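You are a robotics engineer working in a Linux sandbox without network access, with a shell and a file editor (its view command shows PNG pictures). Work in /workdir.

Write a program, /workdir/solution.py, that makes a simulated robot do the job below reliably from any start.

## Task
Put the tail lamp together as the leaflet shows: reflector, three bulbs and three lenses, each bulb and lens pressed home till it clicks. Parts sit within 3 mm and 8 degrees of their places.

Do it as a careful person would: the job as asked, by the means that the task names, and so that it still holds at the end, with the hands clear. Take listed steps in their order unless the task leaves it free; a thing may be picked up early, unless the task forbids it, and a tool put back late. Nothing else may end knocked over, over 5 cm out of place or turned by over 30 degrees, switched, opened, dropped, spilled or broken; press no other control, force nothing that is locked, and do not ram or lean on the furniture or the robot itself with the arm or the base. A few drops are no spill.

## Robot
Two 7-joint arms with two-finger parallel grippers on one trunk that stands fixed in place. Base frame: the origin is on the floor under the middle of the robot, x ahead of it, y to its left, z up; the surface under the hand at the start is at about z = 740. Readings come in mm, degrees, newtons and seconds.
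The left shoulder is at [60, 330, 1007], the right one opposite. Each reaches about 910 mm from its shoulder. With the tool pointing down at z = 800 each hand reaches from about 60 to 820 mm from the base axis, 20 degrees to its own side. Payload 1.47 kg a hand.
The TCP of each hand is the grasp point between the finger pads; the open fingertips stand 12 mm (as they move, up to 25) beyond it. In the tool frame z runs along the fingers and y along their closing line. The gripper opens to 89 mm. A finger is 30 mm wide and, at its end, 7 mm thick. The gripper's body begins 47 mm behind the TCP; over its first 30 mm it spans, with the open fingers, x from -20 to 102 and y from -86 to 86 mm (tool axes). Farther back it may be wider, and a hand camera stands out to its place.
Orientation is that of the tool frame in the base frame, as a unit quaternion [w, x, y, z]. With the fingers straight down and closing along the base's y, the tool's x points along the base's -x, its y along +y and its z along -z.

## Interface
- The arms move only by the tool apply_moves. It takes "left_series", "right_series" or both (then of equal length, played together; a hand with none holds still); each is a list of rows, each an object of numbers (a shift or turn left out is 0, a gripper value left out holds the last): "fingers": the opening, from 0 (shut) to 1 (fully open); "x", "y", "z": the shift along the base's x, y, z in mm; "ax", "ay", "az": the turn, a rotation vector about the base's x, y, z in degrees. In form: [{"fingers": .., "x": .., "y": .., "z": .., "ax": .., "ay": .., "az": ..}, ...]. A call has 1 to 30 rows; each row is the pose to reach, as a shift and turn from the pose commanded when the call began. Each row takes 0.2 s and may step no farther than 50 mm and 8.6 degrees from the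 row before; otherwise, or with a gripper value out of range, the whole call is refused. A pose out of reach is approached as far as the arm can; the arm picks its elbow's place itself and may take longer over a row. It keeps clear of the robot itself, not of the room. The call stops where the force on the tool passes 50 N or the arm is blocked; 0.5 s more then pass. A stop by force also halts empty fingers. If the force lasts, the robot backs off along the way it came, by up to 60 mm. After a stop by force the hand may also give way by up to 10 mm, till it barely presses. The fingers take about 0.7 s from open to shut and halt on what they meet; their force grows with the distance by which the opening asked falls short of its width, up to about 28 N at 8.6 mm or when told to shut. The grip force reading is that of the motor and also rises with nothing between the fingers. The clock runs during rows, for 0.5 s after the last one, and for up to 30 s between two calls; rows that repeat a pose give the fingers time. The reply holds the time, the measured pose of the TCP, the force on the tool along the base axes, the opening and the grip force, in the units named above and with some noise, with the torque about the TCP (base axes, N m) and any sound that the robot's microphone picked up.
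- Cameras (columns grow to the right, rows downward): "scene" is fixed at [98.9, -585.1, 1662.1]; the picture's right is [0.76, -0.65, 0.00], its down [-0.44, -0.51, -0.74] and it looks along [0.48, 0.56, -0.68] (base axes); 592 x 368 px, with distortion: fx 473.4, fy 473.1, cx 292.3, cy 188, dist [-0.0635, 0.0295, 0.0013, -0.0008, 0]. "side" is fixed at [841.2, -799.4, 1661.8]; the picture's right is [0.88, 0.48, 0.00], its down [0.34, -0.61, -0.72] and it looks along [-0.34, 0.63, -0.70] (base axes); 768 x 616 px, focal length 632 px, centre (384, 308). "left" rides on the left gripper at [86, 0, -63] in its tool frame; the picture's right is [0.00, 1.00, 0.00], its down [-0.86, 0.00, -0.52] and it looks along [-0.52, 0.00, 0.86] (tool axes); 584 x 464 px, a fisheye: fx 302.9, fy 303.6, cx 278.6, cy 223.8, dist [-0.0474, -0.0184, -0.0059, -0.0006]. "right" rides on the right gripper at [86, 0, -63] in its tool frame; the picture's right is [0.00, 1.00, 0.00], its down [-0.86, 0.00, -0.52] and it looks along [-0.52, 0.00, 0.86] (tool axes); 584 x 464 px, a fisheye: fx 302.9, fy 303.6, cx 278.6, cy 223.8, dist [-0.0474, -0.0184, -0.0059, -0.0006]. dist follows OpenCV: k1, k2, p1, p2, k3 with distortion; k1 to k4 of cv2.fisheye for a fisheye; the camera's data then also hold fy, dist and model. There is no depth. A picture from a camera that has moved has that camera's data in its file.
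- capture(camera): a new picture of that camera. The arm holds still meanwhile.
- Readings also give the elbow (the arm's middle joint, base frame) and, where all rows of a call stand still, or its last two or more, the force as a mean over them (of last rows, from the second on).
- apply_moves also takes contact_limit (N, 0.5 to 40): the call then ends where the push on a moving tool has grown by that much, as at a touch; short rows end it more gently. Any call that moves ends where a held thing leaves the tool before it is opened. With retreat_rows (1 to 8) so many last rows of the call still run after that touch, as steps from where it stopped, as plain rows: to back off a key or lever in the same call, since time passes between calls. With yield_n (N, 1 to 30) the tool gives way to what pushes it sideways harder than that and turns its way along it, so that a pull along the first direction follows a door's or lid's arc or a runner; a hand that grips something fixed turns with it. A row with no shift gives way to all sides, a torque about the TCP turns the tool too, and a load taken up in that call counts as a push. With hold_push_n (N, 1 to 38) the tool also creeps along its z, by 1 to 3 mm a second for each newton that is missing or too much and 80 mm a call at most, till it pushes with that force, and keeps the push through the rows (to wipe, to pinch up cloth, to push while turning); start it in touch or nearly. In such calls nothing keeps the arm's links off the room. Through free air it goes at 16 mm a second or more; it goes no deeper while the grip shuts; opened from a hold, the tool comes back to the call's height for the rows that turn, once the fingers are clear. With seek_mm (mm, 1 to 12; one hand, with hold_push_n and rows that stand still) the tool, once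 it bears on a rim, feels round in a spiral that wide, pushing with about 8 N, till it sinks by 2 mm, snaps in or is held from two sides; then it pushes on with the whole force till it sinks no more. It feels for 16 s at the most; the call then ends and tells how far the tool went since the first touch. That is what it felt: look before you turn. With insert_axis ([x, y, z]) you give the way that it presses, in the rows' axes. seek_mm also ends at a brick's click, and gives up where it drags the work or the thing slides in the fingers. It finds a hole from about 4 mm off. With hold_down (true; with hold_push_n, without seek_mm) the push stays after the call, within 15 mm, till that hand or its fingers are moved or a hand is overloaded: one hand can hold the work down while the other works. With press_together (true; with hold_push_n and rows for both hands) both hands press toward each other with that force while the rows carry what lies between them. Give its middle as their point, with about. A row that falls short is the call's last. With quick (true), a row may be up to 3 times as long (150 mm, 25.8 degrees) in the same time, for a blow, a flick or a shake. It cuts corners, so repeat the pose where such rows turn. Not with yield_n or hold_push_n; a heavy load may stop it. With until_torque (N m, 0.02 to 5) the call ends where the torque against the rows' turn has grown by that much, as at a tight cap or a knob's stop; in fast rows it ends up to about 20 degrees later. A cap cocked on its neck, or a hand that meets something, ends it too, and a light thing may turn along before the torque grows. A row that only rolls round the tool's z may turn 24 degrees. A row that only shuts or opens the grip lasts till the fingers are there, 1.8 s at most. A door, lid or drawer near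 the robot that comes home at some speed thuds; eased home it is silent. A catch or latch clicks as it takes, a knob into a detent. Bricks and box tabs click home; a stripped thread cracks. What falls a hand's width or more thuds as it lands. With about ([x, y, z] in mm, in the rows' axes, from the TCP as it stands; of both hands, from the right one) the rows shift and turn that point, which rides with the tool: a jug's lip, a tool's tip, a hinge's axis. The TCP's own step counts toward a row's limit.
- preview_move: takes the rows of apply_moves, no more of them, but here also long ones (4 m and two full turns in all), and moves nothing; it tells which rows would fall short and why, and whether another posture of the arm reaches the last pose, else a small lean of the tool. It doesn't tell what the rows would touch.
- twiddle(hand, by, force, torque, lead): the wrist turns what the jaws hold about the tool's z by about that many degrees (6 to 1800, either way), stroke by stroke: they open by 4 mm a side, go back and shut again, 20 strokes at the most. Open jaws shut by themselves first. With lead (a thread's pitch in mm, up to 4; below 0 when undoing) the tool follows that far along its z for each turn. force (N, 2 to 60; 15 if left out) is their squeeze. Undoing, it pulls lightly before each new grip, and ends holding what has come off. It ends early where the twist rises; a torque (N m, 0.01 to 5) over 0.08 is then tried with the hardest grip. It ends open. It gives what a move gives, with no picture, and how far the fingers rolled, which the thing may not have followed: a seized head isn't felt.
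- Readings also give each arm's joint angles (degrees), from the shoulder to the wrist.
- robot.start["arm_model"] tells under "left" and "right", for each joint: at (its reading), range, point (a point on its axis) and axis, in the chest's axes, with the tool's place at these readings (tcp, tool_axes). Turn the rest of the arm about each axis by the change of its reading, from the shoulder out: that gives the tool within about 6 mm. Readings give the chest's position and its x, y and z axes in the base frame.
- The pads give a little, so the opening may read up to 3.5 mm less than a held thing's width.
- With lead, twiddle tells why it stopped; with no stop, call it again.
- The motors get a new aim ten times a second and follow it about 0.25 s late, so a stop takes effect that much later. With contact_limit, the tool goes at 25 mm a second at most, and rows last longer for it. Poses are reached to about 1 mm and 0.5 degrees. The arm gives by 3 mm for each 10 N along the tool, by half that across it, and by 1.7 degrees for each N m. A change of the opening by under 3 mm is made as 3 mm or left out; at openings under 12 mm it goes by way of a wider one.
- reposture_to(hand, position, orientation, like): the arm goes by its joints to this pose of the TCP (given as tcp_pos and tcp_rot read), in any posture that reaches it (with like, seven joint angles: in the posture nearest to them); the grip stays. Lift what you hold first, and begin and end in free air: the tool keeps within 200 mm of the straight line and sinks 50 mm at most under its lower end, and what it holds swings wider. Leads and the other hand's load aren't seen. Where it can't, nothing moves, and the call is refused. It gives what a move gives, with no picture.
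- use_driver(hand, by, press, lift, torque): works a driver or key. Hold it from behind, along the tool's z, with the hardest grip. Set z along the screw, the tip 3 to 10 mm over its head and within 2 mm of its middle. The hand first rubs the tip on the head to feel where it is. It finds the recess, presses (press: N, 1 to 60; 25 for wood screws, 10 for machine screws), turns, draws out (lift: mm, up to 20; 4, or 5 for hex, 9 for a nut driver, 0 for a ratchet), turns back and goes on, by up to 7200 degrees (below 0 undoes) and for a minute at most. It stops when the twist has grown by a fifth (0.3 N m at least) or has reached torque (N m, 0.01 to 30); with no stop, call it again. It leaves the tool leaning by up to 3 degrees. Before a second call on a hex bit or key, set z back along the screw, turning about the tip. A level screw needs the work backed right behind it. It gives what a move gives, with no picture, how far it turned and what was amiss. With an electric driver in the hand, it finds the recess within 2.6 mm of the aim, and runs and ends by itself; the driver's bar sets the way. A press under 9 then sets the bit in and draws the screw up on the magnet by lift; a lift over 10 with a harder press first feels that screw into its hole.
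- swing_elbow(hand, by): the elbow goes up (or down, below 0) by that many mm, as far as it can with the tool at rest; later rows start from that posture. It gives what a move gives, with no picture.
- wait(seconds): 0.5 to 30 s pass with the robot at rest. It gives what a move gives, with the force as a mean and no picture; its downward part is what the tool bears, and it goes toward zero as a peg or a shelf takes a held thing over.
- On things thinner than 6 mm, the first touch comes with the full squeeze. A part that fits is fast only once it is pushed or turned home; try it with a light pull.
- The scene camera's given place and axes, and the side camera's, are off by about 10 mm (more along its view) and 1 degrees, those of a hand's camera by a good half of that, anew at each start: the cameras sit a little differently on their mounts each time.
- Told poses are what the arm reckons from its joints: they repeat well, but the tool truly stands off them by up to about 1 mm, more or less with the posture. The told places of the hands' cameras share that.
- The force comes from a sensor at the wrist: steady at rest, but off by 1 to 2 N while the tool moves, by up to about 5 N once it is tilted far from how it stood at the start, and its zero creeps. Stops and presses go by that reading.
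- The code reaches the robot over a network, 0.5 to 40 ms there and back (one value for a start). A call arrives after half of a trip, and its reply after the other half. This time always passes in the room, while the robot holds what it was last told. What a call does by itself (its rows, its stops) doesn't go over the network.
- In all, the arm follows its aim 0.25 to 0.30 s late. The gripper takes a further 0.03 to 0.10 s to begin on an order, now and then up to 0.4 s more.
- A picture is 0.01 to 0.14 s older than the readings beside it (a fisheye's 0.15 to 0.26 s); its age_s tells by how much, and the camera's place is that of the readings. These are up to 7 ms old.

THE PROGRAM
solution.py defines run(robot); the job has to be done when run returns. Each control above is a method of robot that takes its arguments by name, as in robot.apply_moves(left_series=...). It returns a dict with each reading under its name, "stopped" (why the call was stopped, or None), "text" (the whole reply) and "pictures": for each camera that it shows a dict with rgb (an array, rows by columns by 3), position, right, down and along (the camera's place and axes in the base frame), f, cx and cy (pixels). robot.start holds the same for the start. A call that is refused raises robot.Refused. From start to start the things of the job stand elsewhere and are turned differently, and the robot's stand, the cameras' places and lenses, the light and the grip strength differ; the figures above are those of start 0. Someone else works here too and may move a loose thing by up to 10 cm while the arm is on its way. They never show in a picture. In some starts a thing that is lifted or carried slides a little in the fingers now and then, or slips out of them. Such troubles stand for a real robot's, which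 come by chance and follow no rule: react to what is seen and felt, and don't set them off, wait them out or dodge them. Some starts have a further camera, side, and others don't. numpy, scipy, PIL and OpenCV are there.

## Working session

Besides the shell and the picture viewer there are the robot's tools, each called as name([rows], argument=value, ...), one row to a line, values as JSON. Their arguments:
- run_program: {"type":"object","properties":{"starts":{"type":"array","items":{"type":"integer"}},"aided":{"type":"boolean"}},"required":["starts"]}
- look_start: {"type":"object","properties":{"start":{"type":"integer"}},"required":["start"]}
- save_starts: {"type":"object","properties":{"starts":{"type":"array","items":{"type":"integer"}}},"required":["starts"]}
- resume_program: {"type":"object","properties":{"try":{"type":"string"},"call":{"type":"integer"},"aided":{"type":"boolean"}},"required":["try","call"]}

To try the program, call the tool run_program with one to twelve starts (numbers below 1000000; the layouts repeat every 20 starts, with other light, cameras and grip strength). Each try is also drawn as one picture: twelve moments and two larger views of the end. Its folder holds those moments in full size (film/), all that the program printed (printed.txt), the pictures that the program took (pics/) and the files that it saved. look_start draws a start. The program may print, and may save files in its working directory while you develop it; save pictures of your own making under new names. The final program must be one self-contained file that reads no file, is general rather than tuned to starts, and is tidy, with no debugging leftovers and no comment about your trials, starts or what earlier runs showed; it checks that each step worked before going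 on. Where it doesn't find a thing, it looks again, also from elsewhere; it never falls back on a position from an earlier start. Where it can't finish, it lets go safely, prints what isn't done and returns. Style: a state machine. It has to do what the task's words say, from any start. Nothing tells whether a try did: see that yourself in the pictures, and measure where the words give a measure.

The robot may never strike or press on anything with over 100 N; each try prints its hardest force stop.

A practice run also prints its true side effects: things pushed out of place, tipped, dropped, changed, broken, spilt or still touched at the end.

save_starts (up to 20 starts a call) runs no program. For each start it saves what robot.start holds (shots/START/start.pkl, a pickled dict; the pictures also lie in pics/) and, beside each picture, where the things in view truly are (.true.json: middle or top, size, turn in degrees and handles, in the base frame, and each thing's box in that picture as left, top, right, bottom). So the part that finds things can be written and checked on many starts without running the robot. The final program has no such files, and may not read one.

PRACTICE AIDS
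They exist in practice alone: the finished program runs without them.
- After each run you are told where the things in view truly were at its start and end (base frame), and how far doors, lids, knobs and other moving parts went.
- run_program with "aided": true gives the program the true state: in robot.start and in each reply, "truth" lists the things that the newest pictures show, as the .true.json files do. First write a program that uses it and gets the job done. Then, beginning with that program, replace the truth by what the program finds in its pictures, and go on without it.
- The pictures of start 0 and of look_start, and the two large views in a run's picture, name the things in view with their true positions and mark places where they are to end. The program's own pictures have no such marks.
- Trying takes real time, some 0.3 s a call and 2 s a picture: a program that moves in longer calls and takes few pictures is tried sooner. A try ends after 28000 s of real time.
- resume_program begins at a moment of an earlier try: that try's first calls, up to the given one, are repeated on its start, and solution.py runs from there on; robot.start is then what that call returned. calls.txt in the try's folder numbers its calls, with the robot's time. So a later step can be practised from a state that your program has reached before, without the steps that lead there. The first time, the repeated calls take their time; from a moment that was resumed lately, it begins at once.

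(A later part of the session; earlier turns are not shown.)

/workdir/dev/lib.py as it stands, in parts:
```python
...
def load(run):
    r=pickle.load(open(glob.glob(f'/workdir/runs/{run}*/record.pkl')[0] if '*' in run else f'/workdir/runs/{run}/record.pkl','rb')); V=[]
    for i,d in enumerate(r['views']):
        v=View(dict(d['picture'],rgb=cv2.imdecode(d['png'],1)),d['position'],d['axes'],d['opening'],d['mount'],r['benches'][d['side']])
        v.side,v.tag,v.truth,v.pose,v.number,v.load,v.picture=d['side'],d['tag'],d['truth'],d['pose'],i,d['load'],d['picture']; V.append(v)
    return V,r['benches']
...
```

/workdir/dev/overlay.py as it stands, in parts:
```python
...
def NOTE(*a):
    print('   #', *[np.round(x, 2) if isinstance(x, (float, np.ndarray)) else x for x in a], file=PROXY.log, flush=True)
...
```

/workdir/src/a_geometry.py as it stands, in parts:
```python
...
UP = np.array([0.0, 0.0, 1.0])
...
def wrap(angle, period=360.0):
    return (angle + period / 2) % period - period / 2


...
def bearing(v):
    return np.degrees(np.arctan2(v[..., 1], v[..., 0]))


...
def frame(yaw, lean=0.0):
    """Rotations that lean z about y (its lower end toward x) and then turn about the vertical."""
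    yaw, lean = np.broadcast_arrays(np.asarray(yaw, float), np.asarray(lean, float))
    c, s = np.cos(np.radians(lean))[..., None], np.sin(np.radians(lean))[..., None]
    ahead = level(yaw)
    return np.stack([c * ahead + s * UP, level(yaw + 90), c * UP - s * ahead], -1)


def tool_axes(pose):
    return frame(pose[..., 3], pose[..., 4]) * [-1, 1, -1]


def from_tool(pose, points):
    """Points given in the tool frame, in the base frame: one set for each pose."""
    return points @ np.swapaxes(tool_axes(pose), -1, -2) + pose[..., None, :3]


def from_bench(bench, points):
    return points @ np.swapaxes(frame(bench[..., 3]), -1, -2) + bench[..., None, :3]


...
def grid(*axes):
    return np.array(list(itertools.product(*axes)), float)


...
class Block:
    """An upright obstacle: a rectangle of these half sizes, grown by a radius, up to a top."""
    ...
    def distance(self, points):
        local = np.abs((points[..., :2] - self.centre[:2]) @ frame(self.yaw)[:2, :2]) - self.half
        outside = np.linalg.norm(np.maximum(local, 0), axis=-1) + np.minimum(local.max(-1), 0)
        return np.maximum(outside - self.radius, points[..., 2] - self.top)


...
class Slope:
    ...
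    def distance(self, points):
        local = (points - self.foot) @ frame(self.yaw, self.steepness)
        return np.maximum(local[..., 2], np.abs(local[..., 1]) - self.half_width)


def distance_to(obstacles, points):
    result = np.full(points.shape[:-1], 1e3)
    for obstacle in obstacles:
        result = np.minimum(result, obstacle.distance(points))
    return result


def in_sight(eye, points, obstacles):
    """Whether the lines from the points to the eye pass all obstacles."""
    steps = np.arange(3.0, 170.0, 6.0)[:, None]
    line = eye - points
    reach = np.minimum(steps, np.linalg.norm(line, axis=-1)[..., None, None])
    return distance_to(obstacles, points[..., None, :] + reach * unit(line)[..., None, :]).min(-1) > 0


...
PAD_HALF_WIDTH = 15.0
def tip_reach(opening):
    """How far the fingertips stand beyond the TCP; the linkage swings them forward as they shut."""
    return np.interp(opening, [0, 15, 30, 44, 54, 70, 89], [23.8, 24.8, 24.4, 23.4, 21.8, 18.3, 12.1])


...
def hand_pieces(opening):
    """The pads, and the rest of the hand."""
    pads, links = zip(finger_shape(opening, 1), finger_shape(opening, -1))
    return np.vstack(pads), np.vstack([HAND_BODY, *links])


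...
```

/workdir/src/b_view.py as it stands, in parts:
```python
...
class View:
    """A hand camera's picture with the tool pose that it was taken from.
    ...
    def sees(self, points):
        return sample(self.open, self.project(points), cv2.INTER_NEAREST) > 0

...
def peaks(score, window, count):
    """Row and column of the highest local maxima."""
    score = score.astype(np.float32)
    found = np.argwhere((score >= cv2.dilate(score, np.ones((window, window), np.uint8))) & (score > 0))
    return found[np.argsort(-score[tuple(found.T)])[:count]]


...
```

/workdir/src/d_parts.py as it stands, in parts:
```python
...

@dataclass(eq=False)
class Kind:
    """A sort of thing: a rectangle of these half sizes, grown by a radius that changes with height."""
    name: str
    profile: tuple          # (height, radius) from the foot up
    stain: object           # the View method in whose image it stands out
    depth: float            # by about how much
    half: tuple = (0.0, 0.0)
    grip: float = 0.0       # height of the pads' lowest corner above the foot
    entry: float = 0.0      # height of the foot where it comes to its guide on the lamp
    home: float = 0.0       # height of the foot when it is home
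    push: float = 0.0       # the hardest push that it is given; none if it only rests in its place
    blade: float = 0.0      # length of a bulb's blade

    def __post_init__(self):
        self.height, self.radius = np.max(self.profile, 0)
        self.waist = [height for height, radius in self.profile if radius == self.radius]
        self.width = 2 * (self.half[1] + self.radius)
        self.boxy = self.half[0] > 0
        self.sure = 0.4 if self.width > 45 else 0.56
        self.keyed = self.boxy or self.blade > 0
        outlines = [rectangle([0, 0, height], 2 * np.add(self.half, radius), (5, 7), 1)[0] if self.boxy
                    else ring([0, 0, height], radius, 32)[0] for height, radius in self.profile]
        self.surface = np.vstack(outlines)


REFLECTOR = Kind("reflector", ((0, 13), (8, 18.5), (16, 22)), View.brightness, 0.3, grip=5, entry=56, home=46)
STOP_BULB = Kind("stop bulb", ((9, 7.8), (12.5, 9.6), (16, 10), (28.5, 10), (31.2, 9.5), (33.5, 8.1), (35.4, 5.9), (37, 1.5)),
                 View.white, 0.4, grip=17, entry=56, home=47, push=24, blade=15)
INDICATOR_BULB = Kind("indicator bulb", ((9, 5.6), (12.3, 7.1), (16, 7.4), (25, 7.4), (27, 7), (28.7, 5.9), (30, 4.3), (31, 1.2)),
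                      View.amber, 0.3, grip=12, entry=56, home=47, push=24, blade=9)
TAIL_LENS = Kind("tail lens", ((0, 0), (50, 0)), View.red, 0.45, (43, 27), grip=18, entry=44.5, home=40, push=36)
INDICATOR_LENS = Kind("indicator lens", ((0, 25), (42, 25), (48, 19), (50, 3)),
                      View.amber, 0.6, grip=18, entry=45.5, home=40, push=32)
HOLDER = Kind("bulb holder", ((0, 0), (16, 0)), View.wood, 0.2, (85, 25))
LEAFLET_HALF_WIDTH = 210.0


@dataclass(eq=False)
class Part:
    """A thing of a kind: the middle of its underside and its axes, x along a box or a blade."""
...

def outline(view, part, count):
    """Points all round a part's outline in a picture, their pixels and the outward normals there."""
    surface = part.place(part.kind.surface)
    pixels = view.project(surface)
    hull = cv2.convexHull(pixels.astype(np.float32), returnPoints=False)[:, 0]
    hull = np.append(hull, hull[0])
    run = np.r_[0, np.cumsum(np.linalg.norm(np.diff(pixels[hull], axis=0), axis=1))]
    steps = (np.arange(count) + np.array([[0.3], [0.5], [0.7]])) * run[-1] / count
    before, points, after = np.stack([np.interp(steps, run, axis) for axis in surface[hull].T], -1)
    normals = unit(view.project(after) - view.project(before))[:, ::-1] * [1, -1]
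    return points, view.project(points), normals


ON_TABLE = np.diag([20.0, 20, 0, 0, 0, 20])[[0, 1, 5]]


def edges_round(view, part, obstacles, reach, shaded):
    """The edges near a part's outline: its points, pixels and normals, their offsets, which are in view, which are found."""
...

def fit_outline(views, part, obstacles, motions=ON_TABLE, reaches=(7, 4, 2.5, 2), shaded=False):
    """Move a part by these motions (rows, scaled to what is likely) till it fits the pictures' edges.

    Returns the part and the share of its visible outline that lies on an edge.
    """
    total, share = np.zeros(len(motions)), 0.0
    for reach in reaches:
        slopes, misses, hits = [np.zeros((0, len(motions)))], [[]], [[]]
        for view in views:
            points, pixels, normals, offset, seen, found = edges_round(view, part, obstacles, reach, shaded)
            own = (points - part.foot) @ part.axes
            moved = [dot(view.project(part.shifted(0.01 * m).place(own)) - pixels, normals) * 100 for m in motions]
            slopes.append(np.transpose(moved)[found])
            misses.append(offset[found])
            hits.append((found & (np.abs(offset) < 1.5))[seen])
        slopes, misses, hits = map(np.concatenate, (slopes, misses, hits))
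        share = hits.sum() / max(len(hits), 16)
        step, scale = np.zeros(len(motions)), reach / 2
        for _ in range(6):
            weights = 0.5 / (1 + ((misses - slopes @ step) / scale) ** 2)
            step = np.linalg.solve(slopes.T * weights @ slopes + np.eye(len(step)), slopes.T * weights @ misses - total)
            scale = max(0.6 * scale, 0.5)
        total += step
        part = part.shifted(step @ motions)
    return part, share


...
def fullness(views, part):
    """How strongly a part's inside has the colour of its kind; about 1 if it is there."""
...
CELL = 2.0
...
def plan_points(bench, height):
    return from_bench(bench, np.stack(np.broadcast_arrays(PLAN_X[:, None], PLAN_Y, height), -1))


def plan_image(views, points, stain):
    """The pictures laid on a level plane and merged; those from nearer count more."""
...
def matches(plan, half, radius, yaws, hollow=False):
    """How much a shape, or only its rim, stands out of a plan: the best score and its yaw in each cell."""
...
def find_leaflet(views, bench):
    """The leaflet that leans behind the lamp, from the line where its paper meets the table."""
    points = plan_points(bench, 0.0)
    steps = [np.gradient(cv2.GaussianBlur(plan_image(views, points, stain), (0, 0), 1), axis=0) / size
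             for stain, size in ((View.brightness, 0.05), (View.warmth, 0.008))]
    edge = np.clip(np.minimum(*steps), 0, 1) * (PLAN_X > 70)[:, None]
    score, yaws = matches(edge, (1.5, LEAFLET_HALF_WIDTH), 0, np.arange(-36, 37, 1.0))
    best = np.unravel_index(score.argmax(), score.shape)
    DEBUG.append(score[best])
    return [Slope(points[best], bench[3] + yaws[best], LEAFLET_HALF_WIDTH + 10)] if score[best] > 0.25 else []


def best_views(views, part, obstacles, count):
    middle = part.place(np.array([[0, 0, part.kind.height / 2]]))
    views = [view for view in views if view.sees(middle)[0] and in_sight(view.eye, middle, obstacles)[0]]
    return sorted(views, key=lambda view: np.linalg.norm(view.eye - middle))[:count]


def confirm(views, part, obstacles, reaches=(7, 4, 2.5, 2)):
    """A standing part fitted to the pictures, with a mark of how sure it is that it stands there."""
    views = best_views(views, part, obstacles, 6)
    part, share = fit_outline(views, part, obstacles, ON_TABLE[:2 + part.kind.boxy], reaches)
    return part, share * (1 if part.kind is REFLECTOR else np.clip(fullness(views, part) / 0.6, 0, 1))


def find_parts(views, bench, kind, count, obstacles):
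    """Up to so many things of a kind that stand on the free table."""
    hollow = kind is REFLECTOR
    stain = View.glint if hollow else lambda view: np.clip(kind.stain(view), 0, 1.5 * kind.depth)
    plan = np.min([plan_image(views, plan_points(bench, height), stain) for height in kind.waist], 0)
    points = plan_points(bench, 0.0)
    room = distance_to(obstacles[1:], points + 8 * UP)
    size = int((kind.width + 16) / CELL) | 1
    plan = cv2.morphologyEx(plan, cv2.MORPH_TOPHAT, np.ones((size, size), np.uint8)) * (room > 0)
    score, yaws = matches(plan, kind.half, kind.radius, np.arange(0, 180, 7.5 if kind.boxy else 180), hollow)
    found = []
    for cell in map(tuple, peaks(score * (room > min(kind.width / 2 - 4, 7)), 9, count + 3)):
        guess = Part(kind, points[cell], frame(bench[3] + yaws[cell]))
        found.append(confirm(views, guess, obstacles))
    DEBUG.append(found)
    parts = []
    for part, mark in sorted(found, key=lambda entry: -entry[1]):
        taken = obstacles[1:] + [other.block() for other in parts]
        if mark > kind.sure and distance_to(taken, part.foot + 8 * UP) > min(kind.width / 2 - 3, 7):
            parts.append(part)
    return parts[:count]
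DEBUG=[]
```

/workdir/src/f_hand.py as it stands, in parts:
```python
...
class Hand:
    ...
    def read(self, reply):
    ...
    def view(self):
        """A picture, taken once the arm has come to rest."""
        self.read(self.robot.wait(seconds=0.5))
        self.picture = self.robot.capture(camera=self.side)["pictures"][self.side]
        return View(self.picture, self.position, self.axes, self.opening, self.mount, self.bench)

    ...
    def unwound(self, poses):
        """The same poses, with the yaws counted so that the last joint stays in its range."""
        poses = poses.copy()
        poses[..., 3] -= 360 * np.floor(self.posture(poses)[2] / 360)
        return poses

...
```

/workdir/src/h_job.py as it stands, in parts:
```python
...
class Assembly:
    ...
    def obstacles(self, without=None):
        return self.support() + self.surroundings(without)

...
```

resume_program(try="013_start6", call=167)

```text
start 6: the program ran to its end; ended at 242 s after 9 calls; force stops 0; side effects: none; picture: runs/017_start6/film.png
truly, at the start (base frame, mm): reflector bowl middle [592.0, 116.0, 748.0], turned -53.0 degrees; stop lamp bulb middle [660.0, -197.0, 758.0], turned 62.0 degrees; tail lamp lens middle [707.0, 308.0, 765.0], turned 59.0 degrees; indicator bulb middle [548.0, -16.0, 755.0], turned -109.0 degrees; indicator bulb middle [659.0, -153.0, 755.0], turned 20.0 degrees; indicator lens middle [730.0, -168.0, 765.0], turned 10.0 degrees; indicator lens middle [767.0, -45.0, 765.0], turned -28.0 degrees; bulb holder middle [585.0, -120.0, 748.0], turned -90.0 degrees
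truly, at the end (base frame, mm): reflector bowl middle [690.0, 50.0, 794.0], turned -53.0 degrees; stop lamp bulb middle [690.0, 50.0, 806.0], turned 92.0 degrees; tail lamp lens middle [707.0, 308.0, 765.0], turned 59.0 degrees; indicator bulb middle [548.0, -16.0, 755.0], turned -109.0 degrees; indicator bulb middle [659.0, -153.0, 755.0], turned 20.0 degrees; indicator lens middle [730.0, -168.0, 765.0], turned 10.0 degrees; indicator lens middle [767.0, -45.0, 765.0], turned -28.0 degrees; bulb holder middle [585.0, -120.0, 748.0], turned -90.0 degrees; lamp leaflet middle [940.0, 132.0, 873.0], turned -82.0 degrees
[548.1 -14.9 816.7 264.1  40. ] [ 42.7  60.5   1.8  52.2 -26.3  99.2 -36.8]
324 40 [ 44.4  30.8   0.  106.9 -55.5  50.3 -59.6] 27.738783004334948 right hand would fall short: row 1 (row 1: the arm would meet the other arm; short by 0.0 mm and 43.0 degrees; another posture of the arm reaches the last pose)
324 35 [ 42.7  29.9   0.  107.  -49.7  47.5 -65.2] 32.995258558911054 every row is in reach
312 40 [ 45.8  35.2   0.   98.9 -47.9  59.8 -56. ] 46.79162632626381 right hand would fall short: row 1 (row 1: the arm would meet the other arm; short by 0.0 mm and 31.0 degrees; another posture of the arm reaches the last pose)
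300 40 [ 46.2  40.3   0.   89.6 -41.3  69.3 -51.9] 65.30509299230235 right hand would fall short: row 1 (row 1: the arm would meet the other arm; short by 0.0 mm and 19.0 degrees; no clear posture reaches the last pose from here; it does with the tool turned by [5.0, 12.0, -7.0] degrees about the base axes)
324 30 [ 41.1  29.3   0.  107.  -43.3  45.3 -71.3] 38.37461731123967 every row is in reach
336 40 [ 42.1  27.2   0.  113.4 -64.1  40.8 -62.7] 9.152879910381117 right hand would fall short: row 1 (row 1: the arm would meet the other arm; short by 0.0 mm and 55.0 degrees; another posture of the arm reaches the last pose)
348 40 [ 38.8  24.6   0.  118.  -74.1  31.2 -65.2] -7.630876843990382 right hand would fall short: row 1 (row 1: the arm would meet the other arm; short by 0.0 mm and 67.0 degrees; another posture of the arm reaches the last pose)
swing ok
[548.2 -14.9 817.1 324.   39.9] [ 42.5  30.8   2.1 106.8 -56.4  51.  -59.3]
```

```bash
cd /workdir && ls shots/0/pics shots/3/pics shots/13/pics; python3 - <<'E'
import cv2,glob,numpy as np
ims=[cv2.resize(cv2.imread(f),(592,368)) for f in ['runs/013_start6/film/08_'+glob.glob('runs/013_start6/film/08_*')[0].split('08_')[-1], glob.glob('runs/013_start13/film/08_*')[0]]]
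ims+= [cv2.resize(cv2.imread('start0/pics/000_side.png'),(592,475))[:368], cv2.imread('shots/13/pics/000_scene.png')]
cv2.imwrite('pics/v1.png',np.vstack([np.hstack(ims[:2]),np.hstack(ims[2:])]))
import pickle
for s in range(20):
    d=pickle.load(open(f'shots/{s}/start.pkl','rb')); print(s,d['left_tcp_pos'],d['right_tcp_pos'],d['left_elbow'])
E
```

```text
shots/0/pics:
000_left.json
000_left.png
000_left.true.json
000_right.json
000_right.png
000_right.true.json
000_scene.json
000_scene.png
000_scene.true.json
000_side.json
000_side.png
000_side.true.json

shots/13/pics:
000_left.json
000_left.png
000_left.true.json
000_right.json
000_right.png
000_right.true.json
000_scene.json
000_scene.png
000_scene.true.json
000_side.json
000_side.png
000_side.true.json

shots/3/pics:
000_left.json
000_left.png
000_left.true.json
000_right.json
000_right.png
000_right.true.json
000_scene.json
000_scene.png
000_scene.true.json
000_side.json
000_side.png
000_side.true.json
0 [436.7, 151.2, 1046.2] [350.6, -605.5, 1105.1] [91.1, 401.0, 1294.1]
1 [408.1, 218.3, 1102.0] [473.0, -639.7, 1035.4] [15.9, 379.0, 1296.9]
2 [439.0, 319.2, 1025.0] [402.2, -537.4, 1048.1] [24.0, 418.1, 1289.0]
3 [389.8, 508.5, 1084.7] [389.8, 37.4, 1095.7] [43.0, 261.2, 1296.0]
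4 [428.0, 176.1, 1022.9] [458.0, -220.5, 1009.8] [43.9, 360.0, 1303.0]
5 [430.8, 169.3, 1011.2] [456.4, -660.5, 1030.1] [49.0, 355.0, 1302.9]
6 [418.7, 197.2, 1047.3] [442.4, -134.8, 1027.7] [29.1, 372.0, 1300.1]
7 [460.1, 262.1, 1013.2] [382.2, -84.9, 1100.9] [44.9, 351.0, 1304.0]
8 [367.6, 135.4, 1097.7] [446.9, -118.4, 1014.5] [54.1, 418.9, 1291.1]
9 [424.4, 352.3, 1010.5] [505.9, -81.2, 1049.0] [14.0, 241.2, 1287.1]
10 [405.4, 224.4, 1088.2] [449.4, -668.6, 1047.9] [26.9, 415.9, 1290.1]
11 [402.1, 229.1, 1062.9] [486.4, -82.7, 1047.0] [18.9, 416.0, 1289.0]
12 [380.5, 263.9, 1063.8] [493.6, -610.3, 1007.2] [-15.9, 420.1, 1279.9]
13 [355.1, 534.5, 1108.4] [462.5, 8.3, 1058.1] [11.1, 288.9, 1297.9]
14 [424.5, 184.3, 1069.1] [450.0, -667.8, 1006.6] [38.0, 364.8, 1302.1]
15 [461.7, 267.5, 1001.2] [414.5, -205.7, 1088.4] [51.0, 366.1, 1301.9]
16 [412.7, 209.4, 1077.3] [439.8, -144.1, 1041.7] [21.1, 376.9, 1298.0]
17 [422.5, 326.3, 1019.6] [457.6, -69.6, 1047.8] [18.0, 191.0, 1266.9]
18 [461.3, 328.5, 1035.9] [386.5, -561.9, 1084.6] [44.1, 236.9, 1288.8]
19 [422.7, 188.9, 1020.1] [601.9, -269.3, 1000.1] [36.1, 367.0, 1301.1]
```

View /workdir/pics/v1.png

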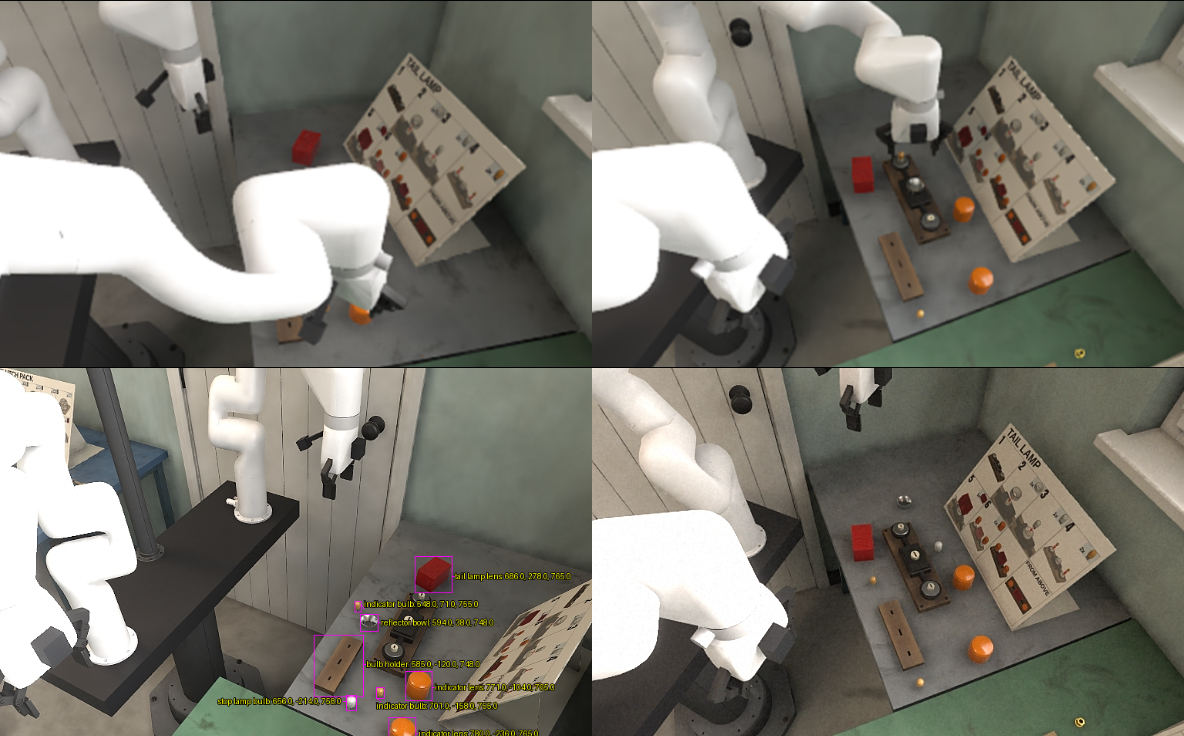

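```bash
cd /workdir && mkdir -p backup && cp -r src backup/src_013 && python3 - <<'E'
import re
p='src/d_parts.py'; s=open(p).read()
old=s[s.index('@dataclass(eq=False)\nclass Part:'):s.index('def outline(view')]
new='''@dataclass(eq=False)
class Part:
    """A thing of a kind: the middle of its underside and its axes, x along a box or a blade.

    The yaw of a bulb that lies on its side is the way that its blade points.
    """
    kind: Kind
    foot: np.ndarray
    axes: np.ndarray

    @property
    def yaw(self):
        return bearing(self.axes[:, 1]) - 90

    @property
    def lying(self):
        return self.axes[2, 2] < 0.7

    @property
    def middle(self):
        return self.foot + self.axes[:, 2] * self.kind.height / 2

    def place(self, points):
        return points @ self.axes.T + self.foot

    def surface(self):
        return self.place(np.vstack([self.kind.surface, np.zeros(3)]))

    def block(self):
        kind = self.kind
        half = (kind.height / 2 - kind.radius + 1, 0) if self.lying else kind.half
        return Block(self.middle, self.surface()[:, 2].max(), half, kind.radius, self.yaw)

    def seen_from(self, position, axes):
        return Part(self.kind, (self.foot - position) @ axes, axes.T @ self.axes)

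    def carried_by(self, position, axes):
        return Part(self.kind, axes @ self.foot + position, axes @ self.axes)

    def shifted(self, motion):
        """Moved by a shift and by a turn about its middle."""
        axes = Rotation.from_rotvec(motion[3:], degrees=True).as_matrix() @ self.axes
        return Part(self.kind, self.middle + motion[:3] - axes[:, 2] * self.kind.height / 2, axes)

    def turned(self, angle):
        return self.shifted(np.r_[0, 0, 0, angle * UP])

    def resting_at(self, height):
        return Part(self.kind, self.foot + (height - self.surface()[:, 2].min()) * UP, self.axes)

    def table_motions(self):
        """The shifts and turns by which it can move on the table, as far as they show."""
        return np.diag([20.0, 20, 0, 0, 0, 20])[[0, 1, 5] if self.kind.boxy or self.lying else [0, 1]]


def lying_bulb(kind, point, yaw):
    """A bulb on its side, with the middle of its glass over a point of the table."""
    axes = frame(yaw, 90)
    return Part(kind, point + kind.radius * UP - axes[:, 2] * (kind.profile[0][0] + kind.height) / 2, axes)


def regrasp(poses, part, goal):
    """The tool poses at which a part, held from these poses, has come to a goal."""
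    axes = goal.axes @ part.axes.T @ tool_axes(poses)
    yaws = poses[..., 3] + wrap(bearing(axes[..., 1]) - 90 - poses[..., 3])
    result = np.stack([0 * yaws] * 3 + [yaws, np.degrees(np.arctan2(-axes[..., 2, 0], -axes[..., 2, 2]))], -1)
    foot = (part.foot - poses[..., None, :3]) @ tool_axes(poses)
    result[..., :3] = goal.foot - from_tool(result, foot)[..., 0, :]
    return result


'''
s=s.replace(old,new)
s=s.replace('''ON_TABLE = np.diag([20.0, 20, 0, 0, 0, 20])[[0, 1, 5]]


''','')
s=s.replace('def fit_outline(views, part, obstacles, motions=ON_TABLE, reaches','def fit_outline(views, part, obstacles, motions, reaches')
s=s.replace("    DEBUG.append(score[best])\n","")
old=s[s.index('def best_views('):]
new='''def best_views(views, part, obstacles, count):
    middle = part.middle[None]
    views = [view for view in views if view.sees(middle)[0] and in_sight(view.eye, middle, obstacles)[0]]
    return sorted(views, key=lambda view: np.linalg.norm(view.eye - middle))[:count]


def confirm(views, part, obstacles):
    """A part fitted to the pictures, with a mark of how sure it is that it is there."""
    views = best_views(views, part, obstacles, 6)
    part, share = fit_outline(views, part, obstacles, part.table_motions())
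    return part, share * (1 if part.kind is REFLECTOR else np.clip(fullness(views, part) / 0.6, 0, 1))


def likely_places(views, bench, kind, heights, half, count, obstacles):
    """Points of the free table, and yaws, where a kind's colour shows in this shape at all these heights."""
    hollow = kind is REFLECTOR
    stain = View.glint if hollow else lambda view: np.clip(kind.stain(view), 0, 1.5 * kind.depth)
    plan = np.min([plan_image(views, plan_points(bench, height), stain) for height in heights], 0)
    points = plan_points(bench, 0.0)
    room = distance_to(obstacles[1:], points + 8 * UP)
    size = int((kind.width + 16) / CELL) | 1
    plan = cv2.morphologyEx(plan, cv2.MORPH_TOPHAT, np.ones((size, size), np.uint8)) * (room > 0)
    score, yaws = matches(plan, half, kind.radius, np.arange(0, 180, 7.5 if half[0] else 180), hollow)
    cells = peaks(score * (room > min(kind.width / 2 - 4, 7)), 9, count)
    return [(points[cell], bench[3] + yaws[cell]) for cell in map(tuple, cells)]


def find_parts(views, bench, kind, count, obstacles):
    """Up to so many things of a kind on the free table; a bulb may have fallen over."""
    guesses = [Part(kind, point, frame(yaw))
               for point, yaw in likely_places(views, bench, kind, kind.waist, kind.half, count + 3, obstacles)]
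    if kind.blade:
        places = likely_places(views, bench, kind, [kind.radius], (4, 0), count + 2, obstacles)
        guesses += [lying_bulb(kind, point, yaw + turn) for point, yaw in places for turn in range(0, 360, 45)]
    found = [confirm(views, guess, obstacles) for guess in guesses]
    NOTE_FOUND(found)
    parts = []
    for part, mark in sorted(found, key=lambda entry: -entry[1]):
        taken = obstacles[1:] + [other.block() for other in parts]
        room = distance_to(taken, np.r_[part.middle[:2], bench[2] + 8])
        if mark > kind.sure and room > min(kind.width / 2 - 3, 6):
            parts.append(part)
    return parts[:count]


def fit_fallen(views, bulb, obstacles):
    """A lying bulb fitted to close pictures, either way round and with its slight tilt."""
    glass = bulb.place(np.array([0, 0, (bulb.kind.profile[0][0] + bulb.kind.height) / 2]))
    fits = []
    for yaw in (bulb.yaw, bulb.yaw + 180):
        guess = lying_bulb(bulb.kind, glass - bulb.kind.radius * UP, yaw)
        motions = np.vstack([guess.table_motions(), np.r_[0.5 * UP, 0, 0, 0], np.r_[0, 0, 0, 3 * guess.axes[:, 1]]])
        fits.append(fit_outline(views, guess, obstacles, motions, (7, 4, 2.5, 2, 2), True))
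    NOTE('fallen', *[(np.round(p.middle, 1), round(p.yaw), round(np.degrees(np.arccos(p.axes[2, 2])), 1), round(m, 2)) for p, m in fits])
    return max(fits, key=lambda fit: fit[1])[0]
'''
s=s.replace(old,new)
open(p,'w').write(s)
E
cat > src/g_plan.py <<'E'
# ---------------------------------------------------------------- choosing a grasp

FINGER_ROOMS = (12.0, 7.0)
HOVER = 30.0
PAD_OVER_TABLE = 1.5


@dataclass
class Grips:
    """Tool poses at which the pads close on this width of a part, and how unwelcome each is."""
    poses: np.ndarray
    width: float
    costs: np.ndarray


@dataclass
class Transfer:
    """How a hand takes a part to a goal: a step's place on the lamp or, with no step, one on the table."""
    hand: Hand
    part: Part
    goal: Part
    pick: np.ndarray
    place: np.ndarray
    width: float
    opening: float
    merit: float
    step: tuple = None


def pad_poses(points, yaws, pitches, across, width):
    """Poses with the pads' lowest corner as high as these points, which lie so far across the pads."""
    slant = np.sin(np.radians(pitches))
    poses = np.c_[points + np.outer(PAD_HALF_WIDTH * np.abs(slant) - across * slant, UP), yaws, pitches]
    axes = tool_axes(poses)
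    poses[:, :3] -= across[:, None] * axes[..., 0] + tip_reach(width) * axes[..., 2]
    return poses


def pitch_costs(pitches):
    return 0.15 * np.abs(pitches) + 0.002 * pitches ** 2


def upright_grips(part):
    """Grips of a standing part, as low as its place on the lamp allows."""
    kind = part.kind
    turns, pitches, aside = grid(np.arange(0, 360, 180 if kind.boxy else 7.5), np.arange(-40, 41, 5), (0, -7, 7)).T
    across = np.clip(pitches / 3 + aside, -9, 9)
    poses = pad_poses(part.foot + kind.grip * UP, part.yaw + turns, pitches, across, kind.width)
    return [Grips(poses, kind.width, pitch_costs(pitches) + 0.4 * np.abs(aside))]


def righting_grips(bulb):
    """Grips of a lying bulb that lean toward its blade, so that the hand can stand it up on the table."""
    pitches = np.array([30.0, 35, 40, 45, -45, -50, -55, -60])
    points = bulb.place(np.outer(PAD_HALF_WIDTH * np.cos(np.radians(pitches)) + 3.5, UP))
    points[:, 2] = bulb.surface()[:, 2].min() + PAD_OVER_TABLE
    poses = pad_poses(points, bulb.yaw + 180 * (pitches < 0), pitches, 0 * pitches, bulb.kind.width)
    return [Grips(poses, bulb.kind.width, 0.1 * np.abs(np.abs(pitches) - 45))]


def lifting_grips(bulb):
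    """Grips of a lying bulb, across it, by its ends or in between, that only serve to lay it elsewhere."""
    kind, grips = bulb.kind, []
    point = np.r_[bulb.place(0.56 * kind.height * UP)[:2], bulb.surface()[:, 2].min() + PAD_OVER_TABLE]
    for askew in range(0, 91, 15):
        turns = np.unique(np.array([askew, -askew, 180 + askew, 180 - askew]) % 360)
        turns, pitches, across = grid(turns, np.arange(-40, 41, 10), (-11, -6, 0, 6, 11)).T
        poses = pad_poses(point, bulb.yaw + turns, pitches, across, kind.width)
        slant = np.sin(np.radians(pitches))
        deep = PAD_HALF_WIDTH * np.abs(slant) - across * slant < kind.radius - 4
        width = kind.width + (kind.height + 3 - kind.width) * min(1.0, 1.2 * np.sin(np.radians(askew)))
        costs = pitch_costs(pitches) + 0.3 * np.abs(across) + np.interp(askew, [0, 45, 90], [0, 9, 5])
        grips.append(Grips(poses[deep], width, costs[deep]))
    return grips


def grip_merits(hand, poses, opening, part, support, others):
    """Room and ease of these poses round a part; minus infinity where one won't do."""
    ease = np.minimum(hand.ease(poses), hand.ease(poses + [0, 0, HOVER, 0, 0]))
    merits = np.full(len(poses), -np.inf)
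    pads, body = (from_tool(poses[ease > 0], piece) for piece in hand_pieces(opening))
    others = others + hand.bounds
    near = [obstacle for obstacle in others if obstacle.distance(part.middle) < 110]
    room = np.minimum(distance_to(near, pads).min(1), distance_to(support + others + [part.block()], body).min(1) - 2)
    fits = (room > 1.5) & (distance_to(support, pads).min(1) > 1)
    merits[ease > 0] = np.where(fits, 1.5 * np.minimum(room, 8) + 0.3 * np.minimum(ease[ease > 0], 24), -np.inf)
    return merits


def best_transfer(hand, part, grips, goals, obstacles, support, whim):
    """The best way for a hand to take a part by one of these grips to one of these goals, or None.

    The table comes first among the obstacles. The support is those that the pads may come close to at the goal.
    """
    best = None
    for room, grip in itertools.product(FINGER_ROOMS, grips):
        if best and best.merit > 4 and room < FINGER_ROOMS[0]:
            break
        opening, picks = grip.width + room, hand.unwound(grip.poses)
        costs = grip.costs + FINGER_ROOMS[0] - room + whim(len(picks))
        at_pick = grip_merits(hand, picks, opening, part, obstacles[:1], obstacles[1:])
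        keep = np.argsort(costs - at_pick)[:np.isfinite(at_pick).sum()]
        if len(goals) > 2:
            keep = keep[np.unique(picks[keep, 4], return_index=True)[1]]
        for goal in goals if len(keep) else []:
            places = hand.unwound(regrasp(picks[keep], part, goal))
            at_place = grip_merits(hand, places, opening, goal, obstacles[:support], obstacles[support:])
            merits = np.minimum(at_pick[keep], at_place) + 0.2 * (at_pick[keep] + at_place) - costs[keep]
            merits -= 0.004 * np.abs(picks[keep, 3] - places[:, 3])
            k = merits.argmax()
            if merits[k] > (best.merit if best else -np.inf):
                best = Transfer(hand, part, goal, picks[keep[k]], places[k], grip.width, opening, merits[k])
    return best


def free_spots(bench, kind, obstacles, count):
    """Roomy points of the table near the lamp, well apart, in the bench's frame."""
    spots = grid(np.arange(-130, 101, 10), np.arange(-280, 311, 10), [0])
    room = distance_to(obstacles[1:], from_bench(bench, spots) + 8 * UP) - np.hypot(*kind.half) - kind.radius
    scores = np.where(room > 12, np.minimum(room, 60) - 0.02 * np.abs(spots[:, 1]) - 0.15 * np.abs(spots[:, 0] + 30), -np.inf)
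    chosen = []
    while len(chosen) < count and np.isfinite(scores).any():
        chosen.append(spots[scores.argmax()])
        scores[np.linalg.norm(spots - chosen[-1], axis=1) < 70] = -np.inf
    return chosen
E
```

```text
(no output)
```

```bash
cd /workdir && grep -h -B7 "# pressed" runs/013_start8/log.txt | grep -v "^--" | cut -c1-110 | sed -n 9,56p | awk '{print}' | cut -c1-100 | sed 's/nudge\/lean\///' ; grep -h "heard" runs/013_*/log.txt | sed 's/.*\[.heard/heard/' | sort | uniq -c
```

```text
   # touch (0, 0) 0 1.3 [ 0.32 -0.1   1.3 ]
139 195.0 press l [690.5  50.3 829.8] F [-0.7  0.2  3.2] M [ 0.02 -0.04  0.02] w 20.0 j [
140 196.2 press l [690.4  50.3 829.8] F [-1.5  0.5  6.3] M [0.04 0.03 0.02] w 20.0 j [ 21
141 197.4 press l [690.2  50.4 829.7] F [-1.3  0.5  8.1] M [0.01 0.   0.02] w 20.0 j [ 21
142 198.6 press l [690.1  50.4 829.7] F [-0.6  0.3 11.3] M [ 0.01 -0.02  0.01] w 20.0 j [
143 199.7 press l [690.1  50.4 829.6] F [-2.   0.8 13.9] M [0.04 0.01 0.03] w 20.0 j [ 21
144 200.9 press l [689.8  50.7 828.6] F [-1.4  0.9 16.2] M [ 0.04  0.1  -0.03] w 20.0 j [
   # pressed stop bulb True [-1.1  0.9 16.3] 0.0 [0.2  0.14 0.  ]
   # touch (0, 0) 0 1.1 [ 0.17 -0.09  1.1 ]
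195 269.3 press r [689.2 -50.7 826.6] F [-1.2  0.   2.6] M [-0.09  0.08 -0.01] w 14.8 j [
196 270.4 press r [689.  -50.7 826.5] F [-0.2  0.3  5.4] M [-0.08  0.03 -0.01] w 14.8 j [
197 271.6 press r [689.  -50.6 826.4] F [-1.4 -0.4  7.7] M [-0.08  0.1  -0.01] w 14.8 j [
198 272.8 press r [688.9 -50.4 826.4] F [-2.3 -1.2 11.1] M [-0.12  0.1  -0.02] w 14.8 j [
199 274.0 press r [688.6 -50.3 826.5] F [-1.5  0.  12.9] M [-0.05  0.08 -0.01] w 14.8 j [
200 275.2 press r [688.6 -50.8 825.6] F [-1.3 -0.7 15.6] M [-0.11  0.08  0.01] w 14.8 j [
   # pressed indicator bulb True [-1.6 -0.5 15.8] 0.13 [0.27 0.17 0.13]
251 347.8 press r [687.6 148.2 830. ] F [-0.3 -1.7  1.8] M [0.14 0.   0.04] w 14.8 j [37 
252 349.0 press r [687.6 148.1 829.9] F [ 0.4 -1.4  4.1] M [ 0.16 -0.02  0.03] w 14.8 j [
253 350.2 press r [687.6 148.1 829.8] F [-0.6 -2.1  6. ] M [0.11 0.   0.03] w 14.8 j [37 
254 351.4 press r [687.5 148.  829.8] F [-1.  -2.1  8.5] M [0.16 0.   0.04] w 14.8 j [37 
255 352.5 press r [687.5 147.9 829.7] F [-2.2 -2.7 10.6] M [0.11 0.02 0.03] w 14.8 j [37 
256 353.7 press r [687.3 147.8 829.6] F [-1.5 -2.4 12.8] M [ 0.13 -0.05  0.03] w 14.8 j [
257 354.9 press r [687.  147.4 828.8] F [-0.9 -1.3 13.8] M [ 0.11 -0.05 -0.03] w 14.8 j [
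   # pressed indicator bulb True [-0.5 -0.1 14.7] 0.17 [0.77 0.06 0.17]
291 397.7 press l [690.5  49.8 822.2] F [-0.9  0.2  6.7] M [ 0.13  0.09 -0.01] w 54.0 j [
292 398.9 press l [690.3  49.8 822.1] F [-0.3 -0.1  9.7] M [0.17 0.15 0.01] w 54.0 j [ 22
293 400.1 press l [690.4  49.8 822.1] F [-1.5  0.5 12.3] M [ 0.18  0.19 -0.01] w 54.0 j [
294 401.3 press l [690.3  49.8 821.9] F [-2.2  0.8 15.4] M [ 0.19  0.21 -0.03] w 54.0 j [
295 402.4 press l [690.1  49.9 821.8] F [-2.1  0.8 17.1] M [ 0.13  0.18 -0.04] w 54.0 j [
296 403.6 press l [690.   50.  821.7] F [-0.9  0.2 19. ] M [ 0.14  0.16 -0.03] w 54.0 j [
297 404.8 press l [689.8  50.2 820.5] F [ 2.6 -1.3 19.9] M [ 0.4   0.6  -0.08] w 54.0 j [
   # pressed tail lens True [ 2.9 -1.1 20. ] -0.1 [ 0.37  0.31 -0.1 ]
328 448.3 press r [689.9 -50.3 824.1] F [0.5 1.5 2.8] M [-0.04  0.01 -0.02] w 50.0 j [ 24
329 449.4 press r [689.8 -50.3 824.1] F [0.5 0.9 6.4] M [-0.08  0.03 -0.02] w 50.0 j [ 24
330 450.6 press r [689.9 -50.3 824. ] F [-0.7  0.3  8.9] M [-0.11  0.08 -0.02] w 50.0 j [
331 451.8 press r [689.9 -50.2 824. ] F [-0.9 -0.4 12.1] M [-0.13  0.12 -0.01] w 50.0 j [
332 453.0 press r [690.  -50.2 823.9] F [-1.2  0.2 14. ] M [-0.12  0.11 -0.02] w 50.0 j [
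333 454.1 press r [689.9 -50.2 823.7] F [-1.7 -0.1 17.3] M [-0.1   0.06 -0.01] w 50.0 j [
334 455.3 press r [689.7 -50.  822.6] F [ 0.1  0.  17.9] M [-0.08  0.16 -0.01] w 50.0 j [
   # pressed indicator lens True [-0.2 -0.1 18.4] -0.19 [ 0.68  0.86 -0.19]
   # leaned 1.32
368 495.5 press r [688.4 147.6 826.8] F [-0.4 -1.   7.1] M [0.12 0.03 0.01] w 49.6 j [ 35
369 496.6 press r [688.6 147.5 826.6] F [-1.2 -1.6  8.7] M [0.13 0.04 0.  ] w 49.6 j [ 35
370 497.8 press r [688.5 147.4 826.5] F [-0.6 -1.  11.2] M [ 0.07  0.02 -0.02] w 49.6 j [
371 499.0 press r [688.6 147.4 826.4] F [-1.7 -1.9 12.9] M [ 0.09  0.03 -0.01] w 49.6 j [
372 500.2 press r [688.5 147.3 826.3] F [-1.7 -1.7 14.8] M [0.13 0.04 0.  ] w 49.6 j [ 35
373 501.3 press r [688.2 147.5 825.5] F [-1.2 -1.7 17.1] M [ 0.1   0.11 -0.01] w 49.6 j [
   # pressed indicator lens True [-0.9 -0.5 18.1] -0.02 [ 1.57  1.89 -0.02]
     37 heard: snap']
```

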